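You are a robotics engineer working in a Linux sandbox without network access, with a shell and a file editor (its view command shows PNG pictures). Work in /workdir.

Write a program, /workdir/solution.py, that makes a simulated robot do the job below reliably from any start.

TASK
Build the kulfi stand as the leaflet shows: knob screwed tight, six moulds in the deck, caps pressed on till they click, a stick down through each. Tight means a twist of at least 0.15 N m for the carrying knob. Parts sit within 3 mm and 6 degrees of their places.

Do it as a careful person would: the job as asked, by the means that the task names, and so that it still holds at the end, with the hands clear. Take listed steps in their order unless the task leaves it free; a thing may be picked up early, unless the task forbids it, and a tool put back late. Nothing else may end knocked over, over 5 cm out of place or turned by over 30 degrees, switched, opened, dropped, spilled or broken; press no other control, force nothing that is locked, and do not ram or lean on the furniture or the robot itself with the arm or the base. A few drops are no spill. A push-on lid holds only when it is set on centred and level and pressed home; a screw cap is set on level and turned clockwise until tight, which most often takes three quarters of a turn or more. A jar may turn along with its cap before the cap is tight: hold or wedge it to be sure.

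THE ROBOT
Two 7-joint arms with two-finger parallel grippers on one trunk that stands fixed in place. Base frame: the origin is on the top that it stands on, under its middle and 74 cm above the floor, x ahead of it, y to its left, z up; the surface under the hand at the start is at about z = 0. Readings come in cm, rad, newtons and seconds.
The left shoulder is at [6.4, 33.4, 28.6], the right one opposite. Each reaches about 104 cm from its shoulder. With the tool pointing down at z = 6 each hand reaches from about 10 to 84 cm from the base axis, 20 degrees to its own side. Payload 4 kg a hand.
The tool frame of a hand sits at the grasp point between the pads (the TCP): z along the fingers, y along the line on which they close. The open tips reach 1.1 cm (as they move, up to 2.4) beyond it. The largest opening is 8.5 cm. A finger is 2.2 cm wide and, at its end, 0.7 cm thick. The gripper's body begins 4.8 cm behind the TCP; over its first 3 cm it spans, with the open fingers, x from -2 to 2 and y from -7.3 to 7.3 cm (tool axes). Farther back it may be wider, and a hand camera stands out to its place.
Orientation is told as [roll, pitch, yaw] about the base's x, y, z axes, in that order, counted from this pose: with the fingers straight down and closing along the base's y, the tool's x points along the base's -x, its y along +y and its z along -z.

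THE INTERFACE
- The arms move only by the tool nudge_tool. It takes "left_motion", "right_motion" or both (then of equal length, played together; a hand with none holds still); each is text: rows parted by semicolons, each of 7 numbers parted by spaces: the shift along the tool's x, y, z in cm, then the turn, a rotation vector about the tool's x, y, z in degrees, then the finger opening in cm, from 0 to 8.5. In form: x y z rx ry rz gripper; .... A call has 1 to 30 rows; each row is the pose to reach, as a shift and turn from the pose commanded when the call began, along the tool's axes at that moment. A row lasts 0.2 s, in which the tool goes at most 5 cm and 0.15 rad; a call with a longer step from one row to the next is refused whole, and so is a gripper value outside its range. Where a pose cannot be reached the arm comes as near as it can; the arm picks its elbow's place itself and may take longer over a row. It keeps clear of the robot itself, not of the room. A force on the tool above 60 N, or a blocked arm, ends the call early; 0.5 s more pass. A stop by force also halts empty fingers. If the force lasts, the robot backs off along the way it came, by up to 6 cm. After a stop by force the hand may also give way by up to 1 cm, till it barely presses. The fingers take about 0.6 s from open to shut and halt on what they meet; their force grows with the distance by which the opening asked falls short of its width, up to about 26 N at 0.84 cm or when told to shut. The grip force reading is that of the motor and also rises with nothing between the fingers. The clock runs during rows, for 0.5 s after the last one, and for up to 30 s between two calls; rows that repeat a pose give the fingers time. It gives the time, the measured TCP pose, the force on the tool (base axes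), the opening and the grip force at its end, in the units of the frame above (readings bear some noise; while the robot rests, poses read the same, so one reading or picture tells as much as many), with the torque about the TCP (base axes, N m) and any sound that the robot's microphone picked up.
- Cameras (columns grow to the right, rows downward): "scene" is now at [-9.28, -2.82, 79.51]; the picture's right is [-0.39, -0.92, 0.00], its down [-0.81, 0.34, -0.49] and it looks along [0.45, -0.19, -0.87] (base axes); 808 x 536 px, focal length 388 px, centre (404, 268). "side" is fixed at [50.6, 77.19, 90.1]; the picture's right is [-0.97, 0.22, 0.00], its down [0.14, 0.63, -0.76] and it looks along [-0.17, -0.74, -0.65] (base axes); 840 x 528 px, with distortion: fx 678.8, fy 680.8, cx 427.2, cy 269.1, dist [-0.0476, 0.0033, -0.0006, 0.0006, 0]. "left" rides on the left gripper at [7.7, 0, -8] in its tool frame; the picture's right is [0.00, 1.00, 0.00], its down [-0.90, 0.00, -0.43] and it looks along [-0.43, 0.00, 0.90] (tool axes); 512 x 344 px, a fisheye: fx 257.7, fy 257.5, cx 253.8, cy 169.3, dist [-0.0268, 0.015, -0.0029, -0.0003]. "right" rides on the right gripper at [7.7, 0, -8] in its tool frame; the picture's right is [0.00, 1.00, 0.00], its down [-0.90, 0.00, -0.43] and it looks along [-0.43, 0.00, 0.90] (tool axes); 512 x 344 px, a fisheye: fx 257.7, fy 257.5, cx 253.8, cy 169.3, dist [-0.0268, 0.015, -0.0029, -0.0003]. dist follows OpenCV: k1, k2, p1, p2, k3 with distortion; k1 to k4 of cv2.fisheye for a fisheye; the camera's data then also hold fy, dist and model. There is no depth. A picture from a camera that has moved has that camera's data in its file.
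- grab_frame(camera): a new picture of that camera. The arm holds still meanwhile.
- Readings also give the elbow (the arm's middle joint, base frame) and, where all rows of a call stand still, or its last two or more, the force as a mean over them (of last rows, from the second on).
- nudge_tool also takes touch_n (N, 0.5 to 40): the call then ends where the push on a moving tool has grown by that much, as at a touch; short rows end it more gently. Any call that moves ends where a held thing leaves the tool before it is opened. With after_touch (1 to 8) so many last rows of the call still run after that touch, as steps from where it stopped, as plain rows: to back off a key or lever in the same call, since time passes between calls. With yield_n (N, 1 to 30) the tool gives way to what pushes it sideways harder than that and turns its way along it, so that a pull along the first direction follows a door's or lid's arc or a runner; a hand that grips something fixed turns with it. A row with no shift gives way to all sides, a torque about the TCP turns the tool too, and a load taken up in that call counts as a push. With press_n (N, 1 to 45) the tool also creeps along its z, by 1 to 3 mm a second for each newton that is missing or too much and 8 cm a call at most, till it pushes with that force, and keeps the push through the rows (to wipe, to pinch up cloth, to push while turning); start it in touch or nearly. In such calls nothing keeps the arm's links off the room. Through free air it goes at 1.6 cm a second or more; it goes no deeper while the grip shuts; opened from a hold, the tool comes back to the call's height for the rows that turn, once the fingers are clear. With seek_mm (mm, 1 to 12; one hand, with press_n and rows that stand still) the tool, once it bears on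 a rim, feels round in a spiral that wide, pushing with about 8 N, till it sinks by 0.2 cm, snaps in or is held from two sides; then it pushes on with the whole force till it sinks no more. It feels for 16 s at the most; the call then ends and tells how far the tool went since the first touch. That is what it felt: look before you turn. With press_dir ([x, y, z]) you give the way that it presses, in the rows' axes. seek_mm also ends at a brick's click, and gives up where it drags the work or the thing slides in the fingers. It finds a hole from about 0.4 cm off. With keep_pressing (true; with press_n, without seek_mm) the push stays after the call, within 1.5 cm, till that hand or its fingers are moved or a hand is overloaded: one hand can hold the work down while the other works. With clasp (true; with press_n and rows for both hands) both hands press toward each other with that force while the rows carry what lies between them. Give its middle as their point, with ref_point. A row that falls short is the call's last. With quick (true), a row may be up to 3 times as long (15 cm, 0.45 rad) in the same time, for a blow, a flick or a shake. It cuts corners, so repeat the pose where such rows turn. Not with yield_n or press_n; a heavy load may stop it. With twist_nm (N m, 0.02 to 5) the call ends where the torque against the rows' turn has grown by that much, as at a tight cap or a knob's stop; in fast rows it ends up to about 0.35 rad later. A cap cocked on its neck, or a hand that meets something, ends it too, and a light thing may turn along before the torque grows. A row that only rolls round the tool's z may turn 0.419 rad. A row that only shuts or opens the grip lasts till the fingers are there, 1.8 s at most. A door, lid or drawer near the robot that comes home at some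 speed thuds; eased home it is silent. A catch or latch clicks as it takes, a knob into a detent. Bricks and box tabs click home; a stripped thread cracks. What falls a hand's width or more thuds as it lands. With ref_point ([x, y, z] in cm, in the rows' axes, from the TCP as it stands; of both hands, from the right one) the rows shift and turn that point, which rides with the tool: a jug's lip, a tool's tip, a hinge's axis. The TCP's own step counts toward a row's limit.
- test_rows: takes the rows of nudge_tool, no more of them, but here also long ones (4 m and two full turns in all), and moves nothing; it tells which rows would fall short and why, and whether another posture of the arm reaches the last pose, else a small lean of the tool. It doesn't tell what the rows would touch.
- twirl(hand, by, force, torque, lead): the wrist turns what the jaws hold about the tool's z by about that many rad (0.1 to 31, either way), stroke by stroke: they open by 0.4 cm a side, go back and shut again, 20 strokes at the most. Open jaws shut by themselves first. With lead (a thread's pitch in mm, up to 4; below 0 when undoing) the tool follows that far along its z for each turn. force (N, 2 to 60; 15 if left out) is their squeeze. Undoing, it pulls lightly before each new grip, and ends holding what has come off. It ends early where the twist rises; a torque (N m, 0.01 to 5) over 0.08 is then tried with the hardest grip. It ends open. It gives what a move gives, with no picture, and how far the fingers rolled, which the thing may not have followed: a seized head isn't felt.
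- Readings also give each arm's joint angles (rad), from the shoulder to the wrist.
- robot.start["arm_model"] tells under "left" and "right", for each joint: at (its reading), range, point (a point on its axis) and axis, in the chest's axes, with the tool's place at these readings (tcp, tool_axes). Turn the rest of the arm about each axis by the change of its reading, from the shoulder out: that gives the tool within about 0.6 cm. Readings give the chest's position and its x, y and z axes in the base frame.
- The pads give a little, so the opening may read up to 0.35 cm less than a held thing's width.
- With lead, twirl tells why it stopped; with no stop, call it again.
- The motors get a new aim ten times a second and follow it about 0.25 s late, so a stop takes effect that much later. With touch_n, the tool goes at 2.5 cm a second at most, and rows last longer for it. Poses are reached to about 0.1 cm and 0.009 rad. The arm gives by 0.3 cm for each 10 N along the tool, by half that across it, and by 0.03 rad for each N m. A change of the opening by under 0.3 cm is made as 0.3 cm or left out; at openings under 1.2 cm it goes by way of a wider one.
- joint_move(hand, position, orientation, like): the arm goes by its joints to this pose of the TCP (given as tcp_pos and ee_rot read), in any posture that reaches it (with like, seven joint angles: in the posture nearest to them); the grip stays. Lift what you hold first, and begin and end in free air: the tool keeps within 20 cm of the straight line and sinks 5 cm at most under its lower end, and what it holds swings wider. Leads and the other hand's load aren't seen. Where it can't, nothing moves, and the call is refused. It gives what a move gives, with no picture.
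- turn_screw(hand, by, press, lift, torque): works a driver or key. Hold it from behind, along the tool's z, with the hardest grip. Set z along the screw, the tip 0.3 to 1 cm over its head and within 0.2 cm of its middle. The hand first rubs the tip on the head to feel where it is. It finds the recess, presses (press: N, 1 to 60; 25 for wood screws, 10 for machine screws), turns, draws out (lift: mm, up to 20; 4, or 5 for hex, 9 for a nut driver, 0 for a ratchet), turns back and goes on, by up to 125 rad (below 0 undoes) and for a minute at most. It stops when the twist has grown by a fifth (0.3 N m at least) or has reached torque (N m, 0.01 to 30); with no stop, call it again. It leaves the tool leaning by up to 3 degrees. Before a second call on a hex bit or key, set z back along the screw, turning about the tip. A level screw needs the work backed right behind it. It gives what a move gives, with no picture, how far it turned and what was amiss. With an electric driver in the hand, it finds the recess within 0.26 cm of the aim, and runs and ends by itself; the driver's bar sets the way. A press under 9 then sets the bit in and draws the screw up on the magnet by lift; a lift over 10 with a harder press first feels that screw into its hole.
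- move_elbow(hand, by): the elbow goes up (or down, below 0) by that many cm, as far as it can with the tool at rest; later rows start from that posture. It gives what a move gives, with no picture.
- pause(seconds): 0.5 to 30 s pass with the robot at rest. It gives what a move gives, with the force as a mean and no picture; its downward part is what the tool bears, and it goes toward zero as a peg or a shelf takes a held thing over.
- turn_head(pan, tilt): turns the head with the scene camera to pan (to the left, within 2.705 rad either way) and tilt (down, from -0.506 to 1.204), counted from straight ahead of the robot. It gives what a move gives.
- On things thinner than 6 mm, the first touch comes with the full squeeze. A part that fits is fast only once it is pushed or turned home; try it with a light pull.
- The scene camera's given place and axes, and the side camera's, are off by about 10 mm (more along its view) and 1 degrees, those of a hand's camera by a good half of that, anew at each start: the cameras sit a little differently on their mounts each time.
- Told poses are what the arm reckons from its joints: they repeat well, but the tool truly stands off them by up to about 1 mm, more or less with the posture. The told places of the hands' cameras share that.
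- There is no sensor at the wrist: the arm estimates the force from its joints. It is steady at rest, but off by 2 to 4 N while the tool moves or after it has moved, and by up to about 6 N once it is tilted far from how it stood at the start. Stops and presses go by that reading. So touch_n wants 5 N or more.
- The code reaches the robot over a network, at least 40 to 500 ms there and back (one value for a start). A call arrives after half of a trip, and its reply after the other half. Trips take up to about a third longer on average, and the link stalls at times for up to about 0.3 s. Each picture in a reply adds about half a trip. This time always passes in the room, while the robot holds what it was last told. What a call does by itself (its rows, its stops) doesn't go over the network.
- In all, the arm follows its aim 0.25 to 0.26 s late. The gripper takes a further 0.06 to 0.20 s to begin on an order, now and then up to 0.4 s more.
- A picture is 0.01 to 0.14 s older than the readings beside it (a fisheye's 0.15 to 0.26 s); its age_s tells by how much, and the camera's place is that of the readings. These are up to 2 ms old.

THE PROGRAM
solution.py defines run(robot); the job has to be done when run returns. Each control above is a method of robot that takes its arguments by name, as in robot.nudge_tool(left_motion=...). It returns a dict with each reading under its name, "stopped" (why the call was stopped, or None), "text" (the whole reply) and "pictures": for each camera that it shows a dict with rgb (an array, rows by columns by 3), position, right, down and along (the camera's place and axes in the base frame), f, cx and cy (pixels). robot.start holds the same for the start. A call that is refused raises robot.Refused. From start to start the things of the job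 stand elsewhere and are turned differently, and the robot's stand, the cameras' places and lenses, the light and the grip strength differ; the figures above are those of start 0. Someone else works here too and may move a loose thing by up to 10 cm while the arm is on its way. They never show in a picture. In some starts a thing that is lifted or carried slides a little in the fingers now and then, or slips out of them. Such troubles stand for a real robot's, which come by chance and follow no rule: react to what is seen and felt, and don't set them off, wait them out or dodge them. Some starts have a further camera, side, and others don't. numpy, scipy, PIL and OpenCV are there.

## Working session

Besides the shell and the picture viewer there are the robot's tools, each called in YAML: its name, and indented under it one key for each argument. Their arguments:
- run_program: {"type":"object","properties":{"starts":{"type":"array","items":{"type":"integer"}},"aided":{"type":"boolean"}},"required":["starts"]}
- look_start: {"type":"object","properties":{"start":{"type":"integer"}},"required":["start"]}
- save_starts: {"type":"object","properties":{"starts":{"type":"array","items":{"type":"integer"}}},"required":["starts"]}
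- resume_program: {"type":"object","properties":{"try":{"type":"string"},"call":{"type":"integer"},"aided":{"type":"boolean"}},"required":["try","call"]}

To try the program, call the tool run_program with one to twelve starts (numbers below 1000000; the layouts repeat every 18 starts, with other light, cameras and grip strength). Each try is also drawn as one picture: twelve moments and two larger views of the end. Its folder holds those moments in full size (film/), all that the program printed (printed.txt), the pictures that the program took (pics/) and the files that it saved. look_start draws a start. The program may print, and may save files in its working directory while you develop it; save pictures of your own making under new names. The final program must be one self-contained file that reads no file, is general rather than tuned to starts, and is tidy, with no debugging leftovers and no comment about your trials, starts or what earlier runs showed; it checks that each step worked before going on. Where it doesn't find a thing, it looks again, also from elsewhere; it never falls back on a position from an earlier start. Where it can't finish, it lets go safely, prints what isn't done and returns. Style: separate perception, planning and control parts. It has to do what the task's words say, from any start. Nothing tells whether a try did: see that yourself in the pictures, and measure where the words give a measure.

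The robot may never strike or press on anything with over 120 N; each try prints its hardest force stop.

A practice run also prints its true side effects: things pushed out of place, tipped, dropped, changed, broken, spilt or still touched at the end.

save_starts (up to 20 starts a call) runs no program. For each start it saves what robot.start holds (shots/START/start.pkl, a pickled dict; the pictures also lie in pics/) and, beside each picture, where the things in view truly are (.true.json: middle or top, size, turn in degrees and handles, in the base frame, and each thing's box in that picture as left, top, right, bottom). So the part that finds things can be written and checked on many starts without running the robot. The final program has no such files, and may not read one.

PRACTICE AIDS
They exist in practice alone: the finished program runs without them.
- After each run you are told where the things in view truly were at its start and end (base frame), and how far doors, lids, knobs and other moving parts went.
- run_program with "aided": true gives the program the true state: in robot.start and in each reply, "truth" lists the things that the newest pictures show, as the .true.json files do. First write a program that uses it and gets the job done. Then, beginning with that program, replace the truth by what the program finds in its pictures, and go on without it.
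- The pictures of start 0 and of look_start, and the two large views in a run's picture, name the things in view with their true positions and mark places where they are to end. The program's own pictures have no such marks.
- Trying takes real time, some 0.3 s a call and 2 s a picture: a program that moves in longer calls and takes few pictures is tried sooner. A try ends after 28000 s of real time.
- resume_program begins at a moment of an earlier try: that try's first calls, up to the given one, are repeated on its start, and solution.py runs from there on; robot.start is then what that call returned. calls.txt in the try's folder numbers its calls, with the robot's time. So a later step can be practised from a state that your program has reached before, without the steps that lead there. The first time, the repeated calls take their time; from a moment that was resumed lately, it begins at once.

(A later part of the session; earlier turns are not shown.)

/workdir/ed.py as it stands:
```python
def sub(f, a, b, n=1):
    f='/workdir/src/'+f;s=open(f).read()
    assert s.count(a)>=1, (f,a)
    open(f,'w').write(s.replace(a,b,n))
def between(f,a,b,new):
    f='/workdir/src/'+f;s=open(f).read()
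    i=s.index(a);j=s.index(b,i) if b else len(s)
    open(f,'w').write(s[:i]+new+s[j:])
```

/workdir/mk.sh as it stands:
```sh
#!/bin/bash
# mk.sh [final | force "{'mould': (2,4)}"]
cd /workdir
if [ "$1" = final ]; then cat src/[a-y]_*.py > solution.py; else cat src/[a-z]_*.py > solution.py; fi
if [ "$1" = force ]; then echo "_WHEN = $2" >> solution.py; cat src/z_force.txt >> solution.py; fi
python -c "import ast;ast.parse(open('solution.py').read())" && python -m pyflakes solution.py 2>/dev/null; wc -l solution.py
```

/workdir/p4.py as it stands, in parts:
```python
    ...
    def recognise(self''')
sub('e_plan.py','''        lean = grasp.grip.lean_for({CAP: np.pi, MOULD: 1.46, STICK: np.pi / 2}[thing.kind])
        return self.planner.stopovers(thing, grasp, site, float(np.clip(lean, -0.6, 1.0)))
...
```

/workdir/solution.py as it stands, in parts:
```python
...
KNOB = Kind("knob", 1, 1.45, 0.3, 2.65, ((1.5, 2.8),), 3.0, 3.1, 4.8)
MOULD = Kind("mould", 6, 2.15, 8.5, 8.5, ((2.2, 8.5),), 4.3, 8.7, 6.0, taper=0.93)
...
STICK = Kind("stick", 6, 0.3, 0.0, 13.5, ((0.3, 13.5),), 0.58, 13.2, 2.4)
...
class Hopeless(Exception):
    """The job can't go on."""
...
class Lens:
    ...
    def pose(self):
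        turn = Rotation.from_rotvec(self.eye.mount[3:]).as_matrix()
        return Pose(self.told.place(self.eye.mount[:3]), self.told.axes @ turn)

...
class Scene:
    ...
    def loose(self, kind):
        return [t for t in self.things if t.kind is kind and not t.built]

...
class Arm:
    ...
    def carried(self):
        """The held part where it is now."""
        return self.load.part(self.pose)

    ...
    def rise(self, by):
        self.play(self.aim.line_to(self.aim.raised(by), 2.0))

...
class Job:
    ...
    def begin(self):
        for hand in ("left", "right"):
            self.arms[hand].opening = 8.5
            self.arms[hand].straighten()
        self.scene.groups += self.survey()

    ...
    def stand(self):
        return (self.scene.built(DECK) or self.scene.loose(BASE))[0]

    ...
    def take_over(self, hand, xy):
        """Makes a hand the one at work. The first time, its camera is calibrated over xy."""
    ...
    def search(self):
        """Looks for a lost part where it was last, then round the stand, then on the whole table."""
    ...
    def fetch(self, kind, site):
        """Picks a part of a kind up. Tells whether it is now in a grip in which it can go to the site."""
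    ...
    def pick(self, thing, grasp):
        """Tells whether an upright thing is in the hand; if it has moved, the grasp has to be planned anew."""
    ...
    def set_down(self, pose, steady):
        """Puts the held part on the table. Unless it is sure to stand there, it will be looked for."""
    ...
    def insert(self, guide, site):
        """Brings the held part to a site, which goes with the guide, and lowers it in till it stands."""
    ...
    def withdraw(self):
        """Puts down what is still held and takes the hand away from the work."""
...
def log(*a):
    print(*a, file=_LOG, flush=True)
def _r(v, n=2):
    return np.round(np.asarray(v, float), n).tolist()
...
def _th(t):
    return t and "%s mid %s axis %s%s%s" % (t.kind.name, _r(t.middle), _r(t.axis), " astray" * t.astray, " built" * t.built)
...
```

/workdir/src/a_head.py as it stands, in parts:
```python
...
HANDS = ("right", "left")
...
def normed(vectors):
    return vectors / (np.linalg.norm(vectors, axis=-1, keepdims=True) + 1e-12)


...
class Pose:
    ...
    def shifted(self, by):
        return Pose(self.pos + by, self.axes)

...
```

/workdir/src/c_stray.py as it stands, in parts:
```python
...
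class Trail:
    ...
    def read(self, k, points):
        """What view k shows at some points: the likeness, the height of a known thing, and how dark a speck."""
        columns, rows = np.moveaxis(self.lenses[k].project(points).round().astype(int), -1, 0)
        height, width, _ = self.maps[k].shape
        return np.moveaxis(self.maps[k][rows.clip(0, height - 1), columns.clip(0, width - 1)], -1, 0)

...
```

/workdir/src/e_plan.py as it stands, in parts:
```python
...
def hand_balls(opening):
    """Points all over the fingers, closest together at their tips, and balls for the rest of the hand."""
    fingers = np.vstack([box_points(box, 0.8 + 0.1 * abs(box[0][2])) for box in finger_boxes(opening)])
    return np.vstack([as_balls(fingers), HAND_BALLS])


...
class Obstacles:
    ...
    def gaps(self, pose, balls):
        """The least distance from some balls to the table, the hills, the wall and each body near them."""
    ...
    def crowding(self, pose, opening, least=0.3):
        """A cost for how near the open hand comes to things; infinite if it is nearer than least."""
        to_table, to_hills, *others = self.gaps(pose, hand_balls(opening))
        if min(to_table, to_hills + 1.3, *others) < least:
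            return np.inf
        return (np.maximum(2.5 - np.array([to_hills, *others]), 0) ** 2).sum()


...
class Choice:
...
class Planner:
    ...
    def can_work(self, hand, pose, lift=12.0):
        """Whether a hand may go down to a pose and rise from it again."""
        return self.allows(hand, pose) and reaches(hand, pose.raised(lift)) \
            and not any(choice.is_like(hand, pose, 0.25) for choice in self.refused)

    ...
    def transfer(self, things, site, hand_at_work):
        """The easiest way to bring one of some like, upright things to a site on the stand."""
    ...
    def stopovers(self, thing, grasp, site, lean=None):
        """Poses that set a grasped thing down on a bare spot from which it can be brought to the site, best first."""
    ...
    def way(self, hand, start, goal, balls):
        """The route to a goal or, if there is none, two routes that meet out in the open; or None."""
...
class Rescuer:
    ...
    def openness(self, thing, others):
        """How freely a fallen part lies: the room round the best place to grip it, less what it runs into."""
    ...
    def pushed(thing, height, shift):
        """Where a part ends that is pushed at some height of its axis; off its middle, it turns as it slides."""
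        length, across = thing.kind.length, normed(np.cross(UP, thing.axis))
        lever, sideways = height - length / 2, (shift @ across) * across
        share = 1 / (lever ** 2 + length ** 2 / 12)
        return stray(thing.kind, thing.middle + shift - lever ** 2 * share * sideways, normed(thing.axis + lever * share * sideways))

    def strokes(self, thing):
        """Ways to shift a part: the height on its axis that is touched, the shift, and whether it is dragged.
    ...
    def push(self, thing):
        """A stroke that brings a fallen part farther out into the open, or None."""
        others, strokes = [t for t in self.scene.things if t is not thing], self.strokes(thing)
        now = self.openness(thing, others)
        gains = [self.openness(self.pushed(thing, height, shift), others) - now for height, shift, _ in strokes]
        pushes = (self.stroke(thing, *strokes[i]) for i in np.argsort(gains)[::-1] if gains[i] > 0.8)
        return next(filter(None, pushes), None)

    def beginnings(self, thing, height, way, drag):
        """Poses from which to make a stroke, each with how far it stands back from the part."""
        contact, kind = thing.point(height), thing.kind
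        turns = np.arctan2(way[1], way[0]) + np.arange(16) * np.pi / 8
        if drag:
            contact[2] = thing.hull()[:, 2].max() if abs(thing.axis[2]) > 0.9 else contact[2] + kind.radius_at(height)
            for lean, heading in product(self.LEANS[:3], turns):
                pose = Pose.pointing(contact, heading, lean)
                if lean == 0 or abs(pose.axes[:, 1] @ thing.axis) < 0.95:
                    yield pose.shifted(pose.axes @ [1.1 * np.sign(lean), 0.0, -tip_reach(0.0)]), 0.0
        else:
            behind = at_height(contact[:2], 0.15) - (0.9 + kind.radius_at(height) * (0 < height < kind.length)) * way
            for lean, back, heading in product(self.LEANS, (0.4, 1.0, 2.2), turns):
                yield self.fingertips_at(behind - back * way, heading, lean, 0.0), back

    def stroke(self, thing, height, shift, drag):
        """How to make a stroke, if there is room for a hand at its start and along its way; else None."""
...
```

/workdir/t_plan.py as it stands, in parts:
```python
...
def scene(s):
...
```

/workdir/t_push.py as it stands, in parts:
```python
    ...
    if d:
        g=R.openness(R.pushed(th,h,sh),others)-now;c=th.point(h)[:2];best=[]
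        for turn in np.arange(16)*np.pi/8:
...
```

```bash
cd /workdir && python - <<'E'
s=open('/workdir/t_push.py').read()
i=s.index("        g=R.openness(R.pushed")
s=s[:i]+'''        g=R.openness(R.pushed(th,h,sh),others)-now;best=[]
        for st,_ in R.beginnings(th,h,normed(sh),True):
            G=[B.gaps(st.shifted(k*sh),hand_balls(0.)) for k in (0,.25,.5,1)];G=[np.r_[x[0],x[1]+1.3,x[2:]] for x in G]
            best.append((round(min(x.min() for x in G),2),[min(int(x.argmin()),3) for x in G],round(st.heading,1),round(st.lean,2),any(P.can_work(hd,st) and P.can_work(hd,st.shifted(sh)) for hd in HANDS)))
        print(h,sh.round(1),'gain %.1f'%g,str(sorted(best)[-3:]).replace('np.float64','').replace('np.',''))
print(R.push(th) and 'PUSH')
'''
open('/workdir/t_push.py','w').write(s)
E
python t_push.py 14 stick 39,-35,1,-.2; python t_push.py 6 stick 39,-15,.9,.3;python t_push.py 4 stick 46,-40,1,.2
```

```text
now 2.5 gaps [('base', np.float64(0.7)), ('block', np.float64(2.6))]
0.7 [-3.4  0.7  0. ] gain 2.1 [((0.37), [3, 0, 0, 0], -2.6, 0.0, False), ((0.48), [3, 0, 0, 0], -2.2, -0.25, False), ((0.56), [3, 0, 0, 0], -2.2, 0.0, False)]
0.7 [-6.9  1.4  0. ] gain 4.7 [((0.37), [3, 0, 0, 0], -2.6, 0.0, False), ((0.48), [3, 0, 0, 0], -2.2, -0.25, False), ((0.56), [3, 0, 0, 0], -2.2, 0.0, False)]
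0.7 [-9.8  2.   0. ] gain 4.7 [((0.37), [3, 0, 0, 0], -2.6, 0.0, False), ((0.48), [3, 0, 0, 0], -2.2, -0.25, False), ((0.56), [3, 0, 0, 0], -2.2, 0.0, False)]
12.8 [ 3.4 -0.7  0. ] gain 1.7 [((0.17), [3, 3, 3, 0], -1.0, 0.0, True), ((0.17), [3, 3, 3, 0], 1.8, 0.25, True), ((0.4), [3, 3, 3, 0], -1.4, 0.0, True)]
12.8 [ 6.9 -1.4  0. ] gain 1.5 [((0.17), [3, 3, 0, 0], -1.0, 0.0, True), ((0.17), [3, 3, 0, 0], 1.8, 0.25, True), ((0.4), [3, 3, 0, 0], -1.4, 0.0, True)]
12.8 [ 9.8 -2.   0. ] gain -1.6 [((-0.89), [3, 3, 3, 1], -2.2, -0.25, True), ((-0.89), [3, 3, 3, 1], 1.0, 0.25, True), ((-0.72), [3, 0, 0, 1], 2.6, 0.25, False)]
PUSH
now 2.1 gaps [('base', np.float64(0.2)), ('block', np.float64(7.8))]
0.7 [-3.3 -1.1  0. ] gain 1.6 [((-0.31), [3, 3, 0, 0], -2.0, 0.0, True), ((-0.15), [3, 3, 3, 0], -1.6, -0.25, True), ((-0.03), [3, 3, 0, 0], -1.6, 0.0, True)]
0.7 [-6.6 -2.2  0. ] gain 4.2 [((-0.31), [3, 0, 0, 0], -2.0, 0.0, True), ((-0.15), [3, 3, 0, 0], -1.6, -0.25, True), ((-0.03), [3, 0, 0, 0], -1.6, 0.0, True)]
0.7 [-9.5 -3.2  0. ] gain 6.8 [((-0.31), [3, 0, 0, 0], -2.0, 0.0, True), ((-0.15), [3, 0, 0, 0], -1.6, -0.25, True), ((-0.03), [3, 0, 0, 0], -1.6, 0.0, True)]
12.8 [3.3 1.1 0. ] gain 0.5 [((-0.02), [3, 0, 3, 3], 2.7, 0.25, True), ((0.04), [3, 3, 0, 1], -0.9, -0.0, True), ((0.1), [3, 0, 0, 0], -0.5, 0.25, True)]
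12.8 [6.6 2.2 0. ] gain -7.3 [((-1.14), [3, 3, 3, 1], 3.1, 0.0, True), ((-1.11), [3, 3, 3, 1], -2.8, 0.25, False), ((-0.76), [3, 3, 0, 1], 3.1, 0.25, False)]
12.8 [9.5 3.2 0. ] gain -14.9 [((-3.4), [3, 0, 0, 1], 3.1, 0.25, False), ((-3.28), [3, 3, 3, 1], -2.8, 0.0, True), ((-3.01), [3, 3, 3, 1], 3.1, 0.0, True)]
None
now 3.9 gaps [('base', np.float64(1.0)), ('block', np.float64(1.9))]
0.7 [-3.4 -0.7  0. ] gain -0.5 [((-0.65), [3, 3, 3, 0], -2.2, -0.25, True), ((-0.24), [3, 3, 3, 0], -1.8, -0.25, True), ((-0.1), [3, 3, 3, 0], -1.8, -0.0, True)]
0.7 [-6.9 -1.4  0. ] gain 1.7 [((-0.65), [3, 3, 0, 0], -2.2, -0.25, True), ((-0.24), [3, 3, 0, 0], -1.8, -0.25, True), ((-0.1), [3, 3, 0, 0], -1.8, -0.0, True)]
0.7 [-9.8 -2.   0. ] gain 3.9 [((-0.65), [3, 3, 0, 0], -2.2, -0.25, True), ((-0.24), [3, 0, 0, 0], -1.8, -0.25, True), ((-0.1), [3, 0, 0, 0], -1.8, -0.0, True)]
12.8 [3.4 0.7 0. ] gain -5.3 [((0.22), [0, 0, 0, 1], 2.9, 0.25, False), ((0.22), [3, 0, 0, 1], -2.9, 0.25, False), ((0.36), [3, 3, 3, 1], -2.9, -0.0, False)]
12.8 [6.9 1.4 0. ] gain -15.0 [((-2.97), [3, 0, 1, 1], -2.9, 0.25, False), ((-2.69), [3, 3, 1, 1], -2.9, -0.0, False), ((-2.68), [3, 3, 3, 1], 2.9, 0.0, False)]
12.8 [9.8 2.  0. ] gain -22.5 [((-5.7), [3, 0, 1, 1], -2.9, 0.25, False), ((-5.42), [3, 3, 1, 1], -2.9, -0.0, False), ((-5.42), [3, 3, 1, 1], 2.9, 0.0, False)]
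None
```

```bash
cd /workdir && cat > /tmp/e11.py <<'E'
import sys; sys.path.insert(0,'/workdir')
from ed import *
sub('e_plan.py','''            if first.crowding(start, 0.0, 0.05) < np.inf and \\
                    all(beside.crowding(start.shifted(share * whole), 0.0, 0.05) < np.inf for share in (1.0, 0.5, 0.25, 0.75)):''','''            if first.crowding(start, 0.0, -0.1) < np.inf and \\
                    all(beside.crowding(start.shifted(share * whole), 0.0, -0.1) < np.inf for share in (1.0, 0.5, 0.25, 0.75)):''')
sub('e_plan.py','turns = np.arctan2(way[1], way[0]) + np.arange(16) * np.pi / 8','turns = np.arctan2(way[1], way[0]) + np.arange(0, 32, 1 if drag else 2) * np.pi / 16')
E
python /tmp/e11.py; ./mk.sh; cat >> solution.py <<'E'
def _exp(self):
    self.begin()
    site = self.stand().xy
    for kind in (STICK, MOULD, KNOB):
      try:
        plan = self.planner.transfer(self.scene.loose(kind), site, self.arm.hand)
        self.take_over(plan.grasp.hand, site)
        while not self.pick(plan.thing, plan.grasp): plan = self.planner.transfer(self.scene.loose(kind), site, self.arm.hand)
        arm = self.arm; arm.rise(4.0)
        down = next(self.planner.stopovers(arm.carried(), Choice(0, arm.hand, arm.aim, arm.load), site, 1.0))
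        self.set_down(down.pose, steady=False)
        self.search()
        for want in ("drag", "side", "axial"):
            th = [t for t in self.scene.loose(kind) if t.astray][0]
            others = [t for t in self.scene.things if t is not th]
            S = [s for s in self.rescuer.strokes(th) if abs(np.linalg.norm(s[1]) - 7) < .1 and
                 ("drag" if s[2] else "axial" if s[0] in (0, kind.length) else "side") == want]
            S.sort(key=lambda s: -self.rescuer.openness(self.rescuer.pushed(th, s[0], s[1]), others))
            for s in S:
                p = self.rescuer.stroke(th, *s)
                if p:
                    print("EXP", want, _th(th), "h", s[0], "lean", _r(p.start.pose.lean), "-> predicted", _th(self.rescuer.pushed(th, s[0], s[1])))
                    self.push(p); self.search()
                    print("EXP got", _th([t for t in self.scene.loose(kind) if t.astray][0]))
                    break
        th = [t for t in self.scene.loose(kind) if t.astray][0]
        if kind is not STICK:
            for i in range(4):
                if not any(t.astray for t in self.scene.loose(kind)): break
                self.fetch(kind, site); self.search()
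            print("EXP righted", [_th(t) for t in self.scene.loose(kind) if t.astray])
      except Exception as e:
        print("EXP fail", kind.name, repr(e)); log(_tb.format_exc()); self.lost = None
        if self.arm.load: self.withdraw()
    raise Hopeless("end")
Job.work = _exp
E
```

```text
2294 solution.py
```

run_program:
  starts: [1,8]
  aided: true

```text
start 1: the program ran to its end; ended at 449 s after 227 calls; force stops 0; side effects: mill top nut was pushed out of place; picture: runs/017_start1/film.png
truly, at the start (base frame, cm): kulfi stand base middle [34.9, -19.8, 4.4], turned -89.0 degrees; six-hole deck middle [45.3, 6.9, 1.1], turned -91.0 degrees; kulfi mould middle [9.7, -12.1, 4.3], turned 161.0 degrees; bamboo stick middle [39.4, -38.8, 7.4], turned 96.0 degrees; kulfi mould middle [48.5, -12.6, 4.3], turned 166.0 degrees; bamboo stick middle [39.8, -43.2, 7.4], turned 96.0 degrees; kulfi mould middle [29.6, 5.4, 4.3], turned -44.0 degrees; bamboo stick middle [40.2, -47.7, 7.4], turned 96.0 degrees; kulfi mould middle [27.8, -4.0, 4.3], turned 117.0 degrees; bamboo stick middle [43.3, -38.4, 7.4], turned 96.0 degrees; kulfi mould middle [28.5, -36.4, 4.3], turned -134.0 degrees; bamboo stick middle [43.8, -42.8, 7.4], turned 96.0 degrees; kulfi mould middle [10.9, -1.9, 4.3], turned -61.0 degrees; bamboo stick middle [44.2, -47.3, 7.4], turned 96.0 degrees; carrying knob middle [12.4, -42.6, 1.4], turned 106.0 degrees; mould cap middle [50.9, -31.3, 1.0], turned 93.0 degrees
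truly, at the end (base frame, cm): kulfi stand base middle [34.9, -19.8, 4.4], turned -89.0 degrees; six-hole deck middle [45.3, 6.9, 1.1], turned -91.0 degrees; kulfi mould middle [9.7, -12.1, 4.3], turned 161.0 degrees; bamboo stick middle [16.9, 13.6, 0.3], turned -97.0 degrees; kulfi mould middle [61.6, -49.6, 1.8], turned 131.0 degrees; bamboo stick middle [39.8, -43.2, 7.4], turned 96.0 degrees; kulfi mould middle [29.6, 5.4, 4.3], turned -44.0 degrees; bamboo stick middle [40.2, -47.6, 7.4], turned 96.0 degrees; kulfi mould middle [27.8, -4.0, 4.3], turned 117.0 degrees; bamboo stick middle [43.3, -38.3, 7.4], turned 96.0 degrees; kulfi mould middle [28.5, -36.4, 4.3], turned -134.0 degrees; bamboo stick middle [43.8, -42.8, 7.4], turned 96.0 degrees; kulfi mould middle [10.9, -1.9, 4.3], turned -61.0 degrees; bamboo stick middle [44.2, -47.3, 7.4], turned 96.0 degrees; carrying knob middle [28.9, 23.6, 1.5], turned -120.0 degrees; mould cap middle [50.9, -31.3, 1.0], turned 93.0 degrees
EXP drag stick mid [16.02, 13.78, 0.3] axis [0.99, -0.14, 0.0] astray h 12.8 lean 0.0 -> predicted stick mid [22.94, 12.77, 0.3] axis [0.99, -0.14, 0.0] astray
EXP got stick mid [16.89, 13.52, 0.3] axis [-0.99, 0.13, 0.0] astray
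EXP side stick mid [16.89, 13.52, 0.3] axis [-0.99, 0.13, 0.0] astray h 1.6199999999999999 lean 0.0 -> predicted stick mid [20.33, 15.38, 0.3] axis [-0.86, -0.51, 0.0] astray
EXP fail stick AttributeError("'NoneType' object has no attribute 'kind'")
EXP drag mould mid [61.48, -49.79, 1.72] axis [-0.73, -0.67, 0.11] astray h 0.7 lean -0.25 -> predicted mould mid [66.64, -45.07, 1.72] axis [-0.73, -0.67, 0.11] astray
EXP fail mould AttributeError("'NoneType' object has no attribute 'kind'")
EXP drag knob mid [30.41, 16.82, 1.5] axis [0.97, -0.26, 0.0] astray h 0.7 lean 0.0 -> predicted knob mid [23.65, 18.63, 1.5] axis [0.97, -0.26, 0.0] astray
EXP got knob mid [23.98, 18.7, 1.5] axis [-0.87, 0.5, 0.0] astray
EXP side knob mid [23.98, 18.7, 1.5] axis [-0.87, 0.5, 0.0] astray h 1.4 lean 0.0 -> predicted knob mid [29.85, 22.51, 1.5] axis [-0.87, 0.5, 0.0] astray
EXP got knob mid [29.25, 23.68, 1.5] axis [-0.71, 0.71, 0.0] astray
EXP axial knob mid [29.25, 23.68, 1.5] axis [-0.71, 0.71, 0.0] astray h 2.8 lean 0.0 -> predicted knob mid [34.2, 18.73, 1.5] axis [-0.71, 0.71, 0.0] astray
EXP fail knob AttributeError("'NoneType' object has no attribute 'kind'")
Stopped: end. Not fitted: 1 x deck, 1 x knob, 6 x mould, 6 x cap, 6 x stick.

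start 8: the program ran to its end; ended at 204 s after 98 calls; force stops 0; side effects: none; picture: runs/017_start8/film.png
truly, at the start (base frame, cm): kulfi stand base middle [36.8, -29.0, 4.4], turned -91.0 degrees; six-hole deck middle [42.7, 2.4, 1.1], turned -97.0 degrees; kulfi mould middle [18.1, -18.2, 4.3], turned -157.0 degrees; bamboo stick middle [43.3, -49.4, 7.4], turned 95.0 degrees; kulfi mould middle [31.2, -12.6, 4.3], turned 130.0 degrees; bamboo stick middle [43.6, -53.9, 7.4], turned 95.0 degrees; kulfi mould middle [1.2, -12.7, 4.3], turned 7.0 degrees; bamboo stick middle [44.0, -58.4, 7.4], turned 95.0 degrees; kulfi mould middle [14.8, -36.5, 4.3], turned 74.0 degrees; bamboo stick middle [47.3, -49.1, 7.4], turned 95.0 degrees; kulfi mould middle [38.9, -12.3, 4.3], turned 81.0 degrees; bamboo stick middle [47.6, -53.6, 7.4], turned 95.0 degrees; kulfi mould middle [24.4, -0.3, 4.3], turned 86.0 degrees; bamboo stick middle [48.0, -58.0, 7.4], turned 95.0 degrees; carrying knob middle [55.8, -59.3, 1.4], turned 154.0 degrees; mould cap middle [27.5, -46.9, 1.0], turned 0.0 degrees
truly, at the end (base frame, cm): kulfi stand base middle [36.8, -29.0, 4.4], turned -91.0 degrees; six-hole deck middle [42.7, 2.4, 1.1], turned -97.0 degrees; kulfi mould middle [18.1, -18.2, 4.3], turned -157.0 degrees; bamboo stick middle [15.8, 10.7, 0.3], turned -92.0 degrees; kulfi mould middle [31.2, -12.6, 4.3], turned 130.0 degrees; bamboo stick middle [43.6, -53.9, 7.4], turned 95.0 degrees; kulfi mould middle [1.2, -12.7, 4.3], turned 7.0 degrees; bamboo stick middle [44.0, -58.4, 7.4], turned 95.0 degrees; kulfi mould middle [14.8, -36.5, 4.3], turned 74.0 degrees; bamboo stick middle [47.3, -49.1, 7.4], turned 95.0 degrees; kulfi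 mould middle [38.9, -12.3, 4.3], turned 81.0 degrees; bamboo stick middle [47.6, -53.6, 7.4], turned 95.0 degrees; kulfi mould middle [24.4, -0.3, 4.3], turned 86.0 degrees; bamboo stick middle [48.0, -58.0, 7.4], turned 95.0 degrees; carrying knob middle [55.8, -59.3, 1.4], turned 154.0 degrees; mould cap middle [27.5, -46.9, 1.0], turned 0.0 degrees
EXP drag stick mid [15.76, 11.23, 0.3] axis [1.0, 0.01, 0.0] astray h 0.7 lean -0.25 -> predicted stick mid [8.76, 11.13, 0.3] axis [1.0, 0.01, 0.0] astray
EXP fail stick Trouble('there is no free way for the left hand')
EXP fail mould Trouble('there is no free way for the left hand')
EXP fail knob Trouble('there is no free way for the left hand')
Stopped: end. Not fitted: 1 x deck, 1 x knob, 6 x mould, 6 x cap, 6 x stick.
```

```bash
cd /workdir && grep -n "EXP\|push" runs/017_start1/log.txt | cut -c1-250 | sed 's/_exp>//' | head -50; echo; grep -n -A14 "EXP drag" runs/017_start8/log.txt | cut -c1-220| sed 's/_exp>//'
```

```text
85:!! EXP drag stick mid [16.02, 13.78, 0.3] axis [0.99, -0.14, 0.0] astray h 12.8 lean 0.0 -> predicted stick mid [22.94, 12.77, 0.3] axis [0.99, -0.14, 0.0] astray
86:75 142s push>take_over>change_to>park>travel>follow>order r [42.04, -11.13, 24.74] F [-1.0, -2.0, 0.0] Mz 0.06 w 8.52 q3 0.7 q7 1.7 e68   
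87:76 146s push>take_over>change_to>park>travel>follow>order r [41.17, -47.97, 29.89] F [-1.0, -0.0, 0.0] Mz 0.10 w 8.52 q3 1.3 q7 1.1 e68    T stick [40.2, -47.6] z0.6 y96.0 t0
88:77 149s push>take_over>change_to>park>travel>follow>order r [20.35, -64.9, 34.08] F [-1.0, -1.0, -1.0] Mz -0.09 w 8.52 q3 1.7 q7 0.5 e67   
89:78 154s push>take_over>look_from>travel>follow>order l [9.28, 14.79, 26.98] F [1.0, 0.0, -1.0] Mz 0.04 w 8.52 q3 -0.7 q7 -0.4 e67   
90:79 push>take_over>look_from>look>order PIC left
91:80 157s push>take_over>look_from>travel>follow>order l [9.31, 14.75, 19.0] F [0.0, 1.0, 0.0] Mz 0.04 w 8.52 q3 -1.1 q7 -1.1 e64   
92:81 push>take_over>look_from>look>order PIC left
93:82 161s push>take_over>look_from>travel>follow>order l [9.3, 14.75, 19.06] F [-0.0, -0.0, 0.0] Mz 0.00 w 8.52 q3 -0.8 q7 0.3 e70   
94:83 push>take_over>look_from>look>order PIC left
95:84 166s push>take_over>look_from>travel>follow>order l [9.3, 14.76, 19.0] F [-0.0, 0.0, 1.0] Mz -0.01 w 8.52 q3 -0.5 q7 2.2 e70   
96:85 push>take_over>look_from>look>order PIC left
97:86 169s push>take_over>look_from>travel>follow>order l [9.35, 14.73, 26.98] F [-0.0, 2.0, 0.0] Mz 0.06 w 8.52 q3 -0.6 q7 1.4 e68   
98:87 push>take_over>look_from>look>order PIC left
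100:88 171s push>set_fingers>order l [9.35, 14.74, 26.96] F [-0.0, 2.0, 0.0] Mz 0.06 w 0.0 q3 -0.6 q7 1.4 e68   
101:89 push>approach>can_follow>order test: every row is in reach
102:90 175s push>approach>follow>order l [15.44, 12.83, 20.76] F [-1.0, 1.0, 1.0] Mz 0.09 w 0.0 q3 -1.1 q7 -0.3 e70    T stick [16.1, 13.9] z0.0 y-99.0 t90
103:91 178s push>approach>follow>order l [21.95, 12.93, 14.95] F [-1.0, 1.0, -0.0] Mz -0.09 w 0.0 q3 -0.8 q7 -2.2 e70   
104:92 180s push>go>follow>order l [22.0, 12.88, 8.01] F [0.0, -0.0, -0.0] Mz 0.01 w 0.0 q3 -0.6 q7 -2.5 e67   
105:93 184s push>lower>slide>order l [22.05, 12.84, 2.96] F [0.0, 0.0, 2.0] Mz 0.04 w 0.0 q3 -0.3 q7 -2.7 e65 {'touch_n': 6.0} STOP stopped in row 19 (left hand): the force on the tool changed by as much as was asked; the commanded  
106:94 188s push>order l [28.81, 11.9, 2.39] F [-4.0, 2.0, 9.0] Mz 0.08 w 0.0 q3 -0.4 q7 -2.5 e63 {'press_n': 6.0}  heard: thud 
107:95 189s push>rise>order l [28.94, 11.89, 10.29] F [-0.0, 0.0, -0.0] Mz -0.02 w 0.0 q3 -0.7 q7 -2.3 e67   
126:!! EXP got stick mid [16.89, 13.52, 0.3] axis [-0.99, 0.13, 0.0] astray
127:!! EXP side stick mid [16.89, 13.52, 0.3] axis [-0.99, 0.13, 0.0] astray h 1.6199999999999999 lean 0.0 -> predicted stick mid [20.33, 15.38, 0.3] axis [-0.86, -0.51, 0.0] astray
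128:111 231s push>take_over>change_to>park>travel>follow>order l [38.17, 46.65, 34.98] F [0.0, -0.0, 0.0] Mz 0.00 w 8.48 q3 0.3 q7 0.0 e71   
129:112 232s push>set_fingers>order r [20.36, -64.89, 34.07] F [-0.0, -0.0, -1.0] Mz -0.11 w 0.0 q3 1.7 q7 0.5 e67   
130:113 push>approach>can_follow>order test: right hand would fall short: row 14, 15, 16, 17, 18 (row 14: joint 6, 7 at its end (1 is at the shoulder); short by 0.8 cm and 0.681 rad; another posture of the arm reaches the last pose)
131:!! EXP fail stick AttributeError("'NoneType' object has no attribute 'kind'")
134:    self.push(p); self.search()
182:!! EXP drag mould mid [61.48, -49.79, 1.72] axis [-0.73, -0.67, 0.11] astray h 0.7 lean -0.25 -> predicted mould mid [66.64, -45.07, 1.72] axis [-0.73, -0.67, 0.11] astray
183:147 292s push>set_fingers>order r [56.19, -40.81, 19.98] F [-1.0, -1.0, -0.0] Mz 0.13 w 0.0 q3 -0.7 q7 1.8 e62   
184:148 push>approach>can_follow>order test: right hand would fall short: row 15, 16, 17, 18, 19, 20 (row 15: joint 6, 7 at its end (1 is at the shoulder); short by 0.6 cm and 0.942 rad; another posture of the arm reaches the last pose)
185:!! EXP fail mould AttributeError("'NoneType' object has no attribute 'kind'")
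188:    self.push(p); self.search()
238:!! EXP drag knob mid [30.41, 16.82, 1.5] axis [0.97, -0.26, 0.0] astray h 0.7 lean 0.0 -> predicted knob mid [23.65, 18.63, 1.5] axis [0.97, -0.26, 0.0] astray
239:186 357s push>set_fingers>order r [21.25, 14.51, 20.02] F [-0.0, 0.0, -0.0] Mz 0.09 w 0.0 q3 -0.6 q7 1.9 e63   
240:187 push>approach>can_follow>order test: every row is in reach
241:188 360s push>approach>follow>order r [29.78, 16.96, 17.36] F [-1.0, -1.0, -0.0] Mz 0.19 w 0.0 q3 -0.4 q7 1.5 e60    T  knob [30.4, 16.9] z-0.3 y-114.0 t90
242:189 361s push>go>follow>order r [29.7, 16.96, 10.31] F [-1.0, -0.0, 0.0] Mz 0.15 w 0.0 q3 -0.4 q7 1.5 e58    T  knob [30.4, 16.9] z-0.3 y-114.0 t90
243:190 366s push>lower>slide>order r [29.76, 17.01, 5.27] F [-0.0, 0.0, 1.0] Mz 0.22 w 0.0 q3 -0.4 q7 1.5 e56 {'touch_n': 6.0} STOP stopped in row 21 (right hand): the force on the tool changed by as much as was asked; the commanded  T  knob [3
244:191 369s push>order r [23.08, 18.94, 5.26] F [1.0, -1.0, 5.0] Mz 0.24 w 0.0 q3 -0.4 q7 1.4 e56 {'press_n': 6.0}   T  knob [23.8, 18.8] z-0.4 y-113.0 t90
245:192 371s push>rise>order r [22.98, 18.8, 12.87] F [-0.0, -1.0, -1.0] Mz 0.24 w 0.0 q3 -0.4 q7 1.4 e59    T  knob [23.8, 18.8] z-0.4 y-113.0 t90
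260:!! EXP got knob mid [23.98, 18.7, 1.5] axis [-0.87, 0.5, 0.0] astray
261:!! EXP side knob mid [23.98, 18.7, 1.5] axis [-0.87, 0.5, 0.0] astray h 1.4 lean 0.0 -> predicted knob mid [29.85, 22.51, 1.5] axis [-0.87, 0.5, 0.0] astray
262:204 398s push>set_fingers>order r [18.55, 14.79, 20.02] F [-0.0, -1.0, 0.0] Mz 0.13 w 0.0 q3 -0.3 q7 2.0 e64    T stick [16.9, 13.6] z0.0 y-97.0 t90
263:205 push>approach>can_follow>order test: every row is in reach
264:206 401s push>approach>follow>order r [20.27, 16.07, 16.99] F [-0.0, -0.0, 0.0] Mz 0.22 w 0.0 q3 0.0 q7 0.8 e63   
265:207 404s push>approach>follow>order r [21.61, 17.14, 14.52] F [0.0, -1.0, -0.0] Mz 0.26 w 0.0 q3 0.3 q7 -0.1 e61   
266:208 405s push>go>follow>order r [21.64, 17.2, 7.5] F [2.0, -2.0, -1.0] Mz 0.20 w 0.0 q3 0.3 q7 -0.1 e59   
267:209 410s push>lower>slide>order r [21.69, 17.17, 2.37] F [-2.0, -0.0, 1.0] Mz 0.04 w 0.0 q3 0.2 q7 -0.1 e56 {'touch_n': 6.0} STOP stopped in row 18 (right hand): the force on the tool changed by as much as was asked; the commanded 

86:!! EXP drag stick mid [15.76, 11.23, 0.3] axis [1.0, 0.01, 0.0] astray h 0.7 lean -0.25 -> predicted stick mid [8.76, 11.13, 0.3] axis [1.0, 0.01, 0.0] astray
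87-76 146s push>take_over>change_to>park>travel>follow>order r [45.26, -13.68, 24.88] F [1.0, 2.0, 0.0] Mz -0.08 w 8.51 q3 -0.4 q7 1.4 e68   
88-77 150s push>take_over>change_to>park>travel>follow>order r [41.12, -49.7, 30.03] F [2.0, 1.0, -0.0] Mz 0.04 w 8.51 q3 0.2 q7 0.7 e70   
89-78 153s push>take_over>change_to>park>travel>follow>order r [20.35, -64.99, 34.05] F [3.0, -1.0, -0.0] Mz 0.05 w 8.51 q3 0.6 q7 0.1 e70   
90-79 157s push>take_over>look_from>travel>follow>order l [8.93, 11.21, 26.89] F [2.0, -1.0, 2.0] Mz -0.18 w 8.51 q3 -0.9 q7 -0.6 e69   
91-80 push>take_over>look_from>look>order PIC left
92-81 161s push>take_over>look_from>travel>follow>order l [9.06, 11.19, 18.99] F [-0.0, -1.0, 2.0] Mz -0.05 w 8.51 q3 -1.3 q7 -1.4 e68   
93-82 push>take_over>look_from>look>order PIC left
94-83 165s push>take_over>look_from>travel>follow>order l [9.02, 11.1, 18.99] F [-0.0, -1.0, 1.0] Mz -0.04 w 8.51 q3 -1.2 q7 0.1 e71   
95-84 push>take_over>look_from>look>order PIC left
96-85 169s push>take_over>look_from>travel>follow>order l [42.9, 17.4, 31.94] F [-0.0, -1.0, 2.0] Mz -0.19 w 8.51 q3 -0.7 q7 -0.2 e69   
97-86 172s push>take_over>look_from>travel>follow>order l [24.09, 8.32, 25.25] F [-0.0, -0.0, 1.0] Mz -0.01 w 8.51 q3 -1.3 q7 0.8 e70   
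98-87 176s push>take_over>look_from>travel>follow>order l [9.02, 11.1, 18.99] F [-1.0, -1.0, 1.0] Mz -0.05 w 8.51 q3 -1.7 q7 1.4 e67   
99-88 push>take_over>look_from>look>order PIC left
100-   # calibrate [-0.2, -0.15, 0.63, -0.48, -0.13, -0.16]
```

```bash
cd /workdir && sed -n 100,135p runs/017_start8/log.txt | cut -c1-200; sed -n 267,300p runs/017_start1/log.txt | grep -v "PIC\|look_from" | cut -c1-240
```

```text
   # calibrate [-0.2, -0.15, 0.63, -0.48, -0.13, -0.16]
89 178s _exp>push>set_fingers>order l [9.02, 11.1, 18.98] F [-1.0, -1.0, 1.0] Mz -0.05 w 0.0 q3 -1.7 q7 1.4 e67   
90 _exp>push>approach>can_follow>order test: every row is in reach
91 182s _exp>push>approach>follow>order l [25.62, 8.5, 25.82] F [-0.0, -0.0, 0.0] Mz -0.05 w 0.0 q3 -1.2 q7 0.7 e70   
92 185s _exp>push>approach>follow>order l [42.8, 17.38, 32.03] F [0.0, -1.0, 1.0] Mz -0.08 w 0.0 q3 -0.7 q7 -0.2 e69   
93 188s _exp>push>approach>follow>order l [9.3, 11.51, 15.17] F [1.0, -1.0, 1.0] Mz -0.06 w 0.0 q3 -0.9 q7 -0.9 e69   
94 190s _exp>push>go>follow>order l [9.33, 11.43, 8.06] F [-2.0, -0.0, 1.0] Mz -0.13 w 0.0 q3 -0.7 q7 -1.0 e65   
95 194s _exp>push>lower>slide>order l [9.36, 11.42, 3.16] F [-0.0, -1.0, 3.0] Mz -0.09 w 0.0 q3 -0.5 q7 -1.1 e62 {'touch_n': 6.0} STOP stopped in row 19 (left hand): the force on the tool changed by a
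96 198s _exp>push>order l [2.21, 11.4, 2.59] F [2.0, -2.0, 2.0] Mz -0.20 w 0.0 q3 -0.5 q7 -1.3 e62 {'press_n': 6.0}  
97 199s _exp>push>rise>order l [2.22, 11.5, 10.53] F [0.0, -0.0, 0.0] Mz -0.10 w 0.0 q3 -0.8 q7 -1.2 e67   
!! EXP fail stick Trouble('there is no free way for the left hand')
Traceback (most recent call last):
  File "solution.py", line 2317, in _exp
    self.push(p); self.search()
                  ~~~~~~~~~~~^^
  File "solution.py", line 1912, in search
    found = any(self.seek(kind, xy) for xy in places)
  File "solution.py", line 1912, in <genexpr>
    found = any(self.seek(kind, xy) for xy in places)
                ~~~~~~~~~^^^^^^^^^^
  File "solution.py", line 1923, in seek
    views = [self.look_from(pose) for pose in trips[self.arm.hand]]
             ~~~~~~~~~~~~~~^^^^^^
  File "solution.py", line 1881, in look_from
    self.travel(pose)
    ~~~~~~~~~~~^^^^^^
  File "solution.py", line 1848, in travel
    raise Trouble(f"there is no free way for the {self.arm.hand} hand")
<run_path>.Trouble: there is no free way for the left hand

   # transfer mould mid [38.82, -12.37, 4.25] axis [0.0, 0.0, 1.0] cost 3.3 right at [38.82, -12.37, 8.7] twist 0.0 lean 0.00 griplean 0.00 foot [0.0, -0.0, 8.7] stop None
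!! EXP fail mould Trouble('there is no free way for the left hand')
Traceback (most recent call last):
  File "solution.py", line 2301, in _exp
    self.take_over(plan.grasp.hand, site)
    ~~~~~~~~~~~~~~^^^^^^^^^^^^^^^^^^^^^^^
209 410s _exp>push>lower>slide>order r [21.69, 17.17, 2.37] F [-2.0, -0.0, 1.0] Mz 0.04 w 0.0 q3 0.2 q7 -0.1 e56 {'touch_n': 6.0} STOP stopped in row 18 (right hand): the force on the tool changed by as much as was asked; the commanded 
210 410s _exp>push>rise>order r [21.66, 17.16, 2.62] F [-1.0, -2.0, -2.0] Mz 0.02 w 0.0 q3 0.2 q7 -0.1 e56   
211 416s _exp>push>slide>order r [27.86, 21.23, 2.59] F [-0.0, 0.0, -1.0] Mz 0.15 w 0.0 q3 0.2 q7 -0.0 e53 {'touch_n': 9.0}  
212 417s _exp>push>slide>order r [27.39, 20.98, 2.52] F [-1.0, -1.0, -0.0] Mz 0.24 w 0.0 q3 0.2 q7 -0.0 e53 {'touch_n': 9.0}  
213 418s _exp>push>rise>order r [27.44, 20.97, 10.62] F [-0.0, -0.0, -1.0] Mz 0.20 w 0.0 q3 0.2 q7 -0.1 e57   
   # recognise None
   # follow score 0.86 [29.15, 23.58, 1.18] [-0.81, 0.57, -0.15]
   # track knob mid [29.25, 23.68, 1.5] axis [-0.71, 0.71, 0.0] astray
!! EXP got knob mid [29.25, 23.68, 1.5] axis [-0.71, 0.71, 0.0] astray
!! EXP axial knob mid [29.25, 23.68, 1.5] axis [-0.71, 0.71, 0.0] astray h 2.8 lean 0.0 -> predicted knob mid [34.2, 18.73, 1.5] axis [-0.71, 0.71, 0.0] astray
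224 439s _exp>push>set_fingers>order r [18.64, 17.57, 19.95] F [-2.0, -1.0, -0.0] Mz 0.13 w 0.0 q3 -0.2 q7 2.1 e63   
225 _exp>push>approach>can_follow>order test: right hand would fall short: row 13, 14, 15, 16, 17, 18 (row 13: joint 7 at its end (1 is at the shoulder); short by 0.2 cm and 1.536 rad; another posture of the arm reaches the last pose)
!! EXP fail knob AttributeError("'NoneType' object has no attribute 'kind'")
Traceback (most recent call last):
  File "solution.py", line 2317, in _exp
    self.push(p); self.search()
                  ~~~~~~~~~~~^^
  File "solution.py", line 1909, in search
    kind, places = self.lost.kind, [self.lost.middle[:2]]
                   ^^^^^^^^^^^^^^
AttributeError: 'NoneType' object has no attribute 'kind'

!! Stopped: end. Not fitted: 1 x deck, 1 x knob, 6 x mould, 6 x cap, 6 x stick.
226 444s withdraw>park>travel>follow>order r [49.07, -32.22, 27.3] F [-1.0, -1.0, 0.0] Mz 0.07 w 0.0 q3 0.5 q7 1.2 e68    T d cap [50.9, -31.3] z0.0 y93.0 t0
```

```bash
cd /workdir; ls; wc -l src/*; cat mk.sh
```

```text
base.py
cal_r0.npy
ds.py
e1.py
e2.py
e3.py
ed.py
kin0.py
lg.sh
lib.py
m1.py
m2.py
m3.py
mk.sh
mock.sh
p1.py
p2.py
p3.py
p4.py
picof.py
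pics
replay.py
runs
shots
show.py
solution.py
src
src_v1
src_v2
start0
t_blk.py
t_cal.py
t_col.py
t_find.py
t_gr.py
t_k2.py
t_kl.py
t_kn.py
t_kn2.py
t_map.py
t_mock.py
t_pics.py
t_plan.py
t_push.py
t_resc.py
t_ring.py
t_sl.py
t_stat.py
t_stray.py
t_tr.py
t_v.py
t_v2.py
t_v3.py
t_v4.py
t_x.py
v
vis0.py
x_drop.py
   187 src/a_head.py
   186 src/b_see.py
   175 src/c_find.py
   148 src/c_stray.py
   348 src/d_scene.py
   518 src/e_plan.py
   180 src/f_control.py
   465 src/g_job.py
    87 src/z_dev.py
    44 src/z_force.txt
  2338 total
#!/bin/bash
# mk.sh [final | force "{'mould': (2,4)}"]
cd /workdir
if [ "$1" = final ]; then cat src/[a-y]_*.py > solution.py; else cat src/[a-z]_*.py > solution.py; fi
if [ "$1" = force ]; then echo "_WHEN = $2" >> solution.py; cat src/z_force.txt >> solution.py; fi
python -c "import ast;ast.parse(open('solution.py').read())" && python -m pyflakes solution.py 2>/dev/null; wc -l solution.py
```

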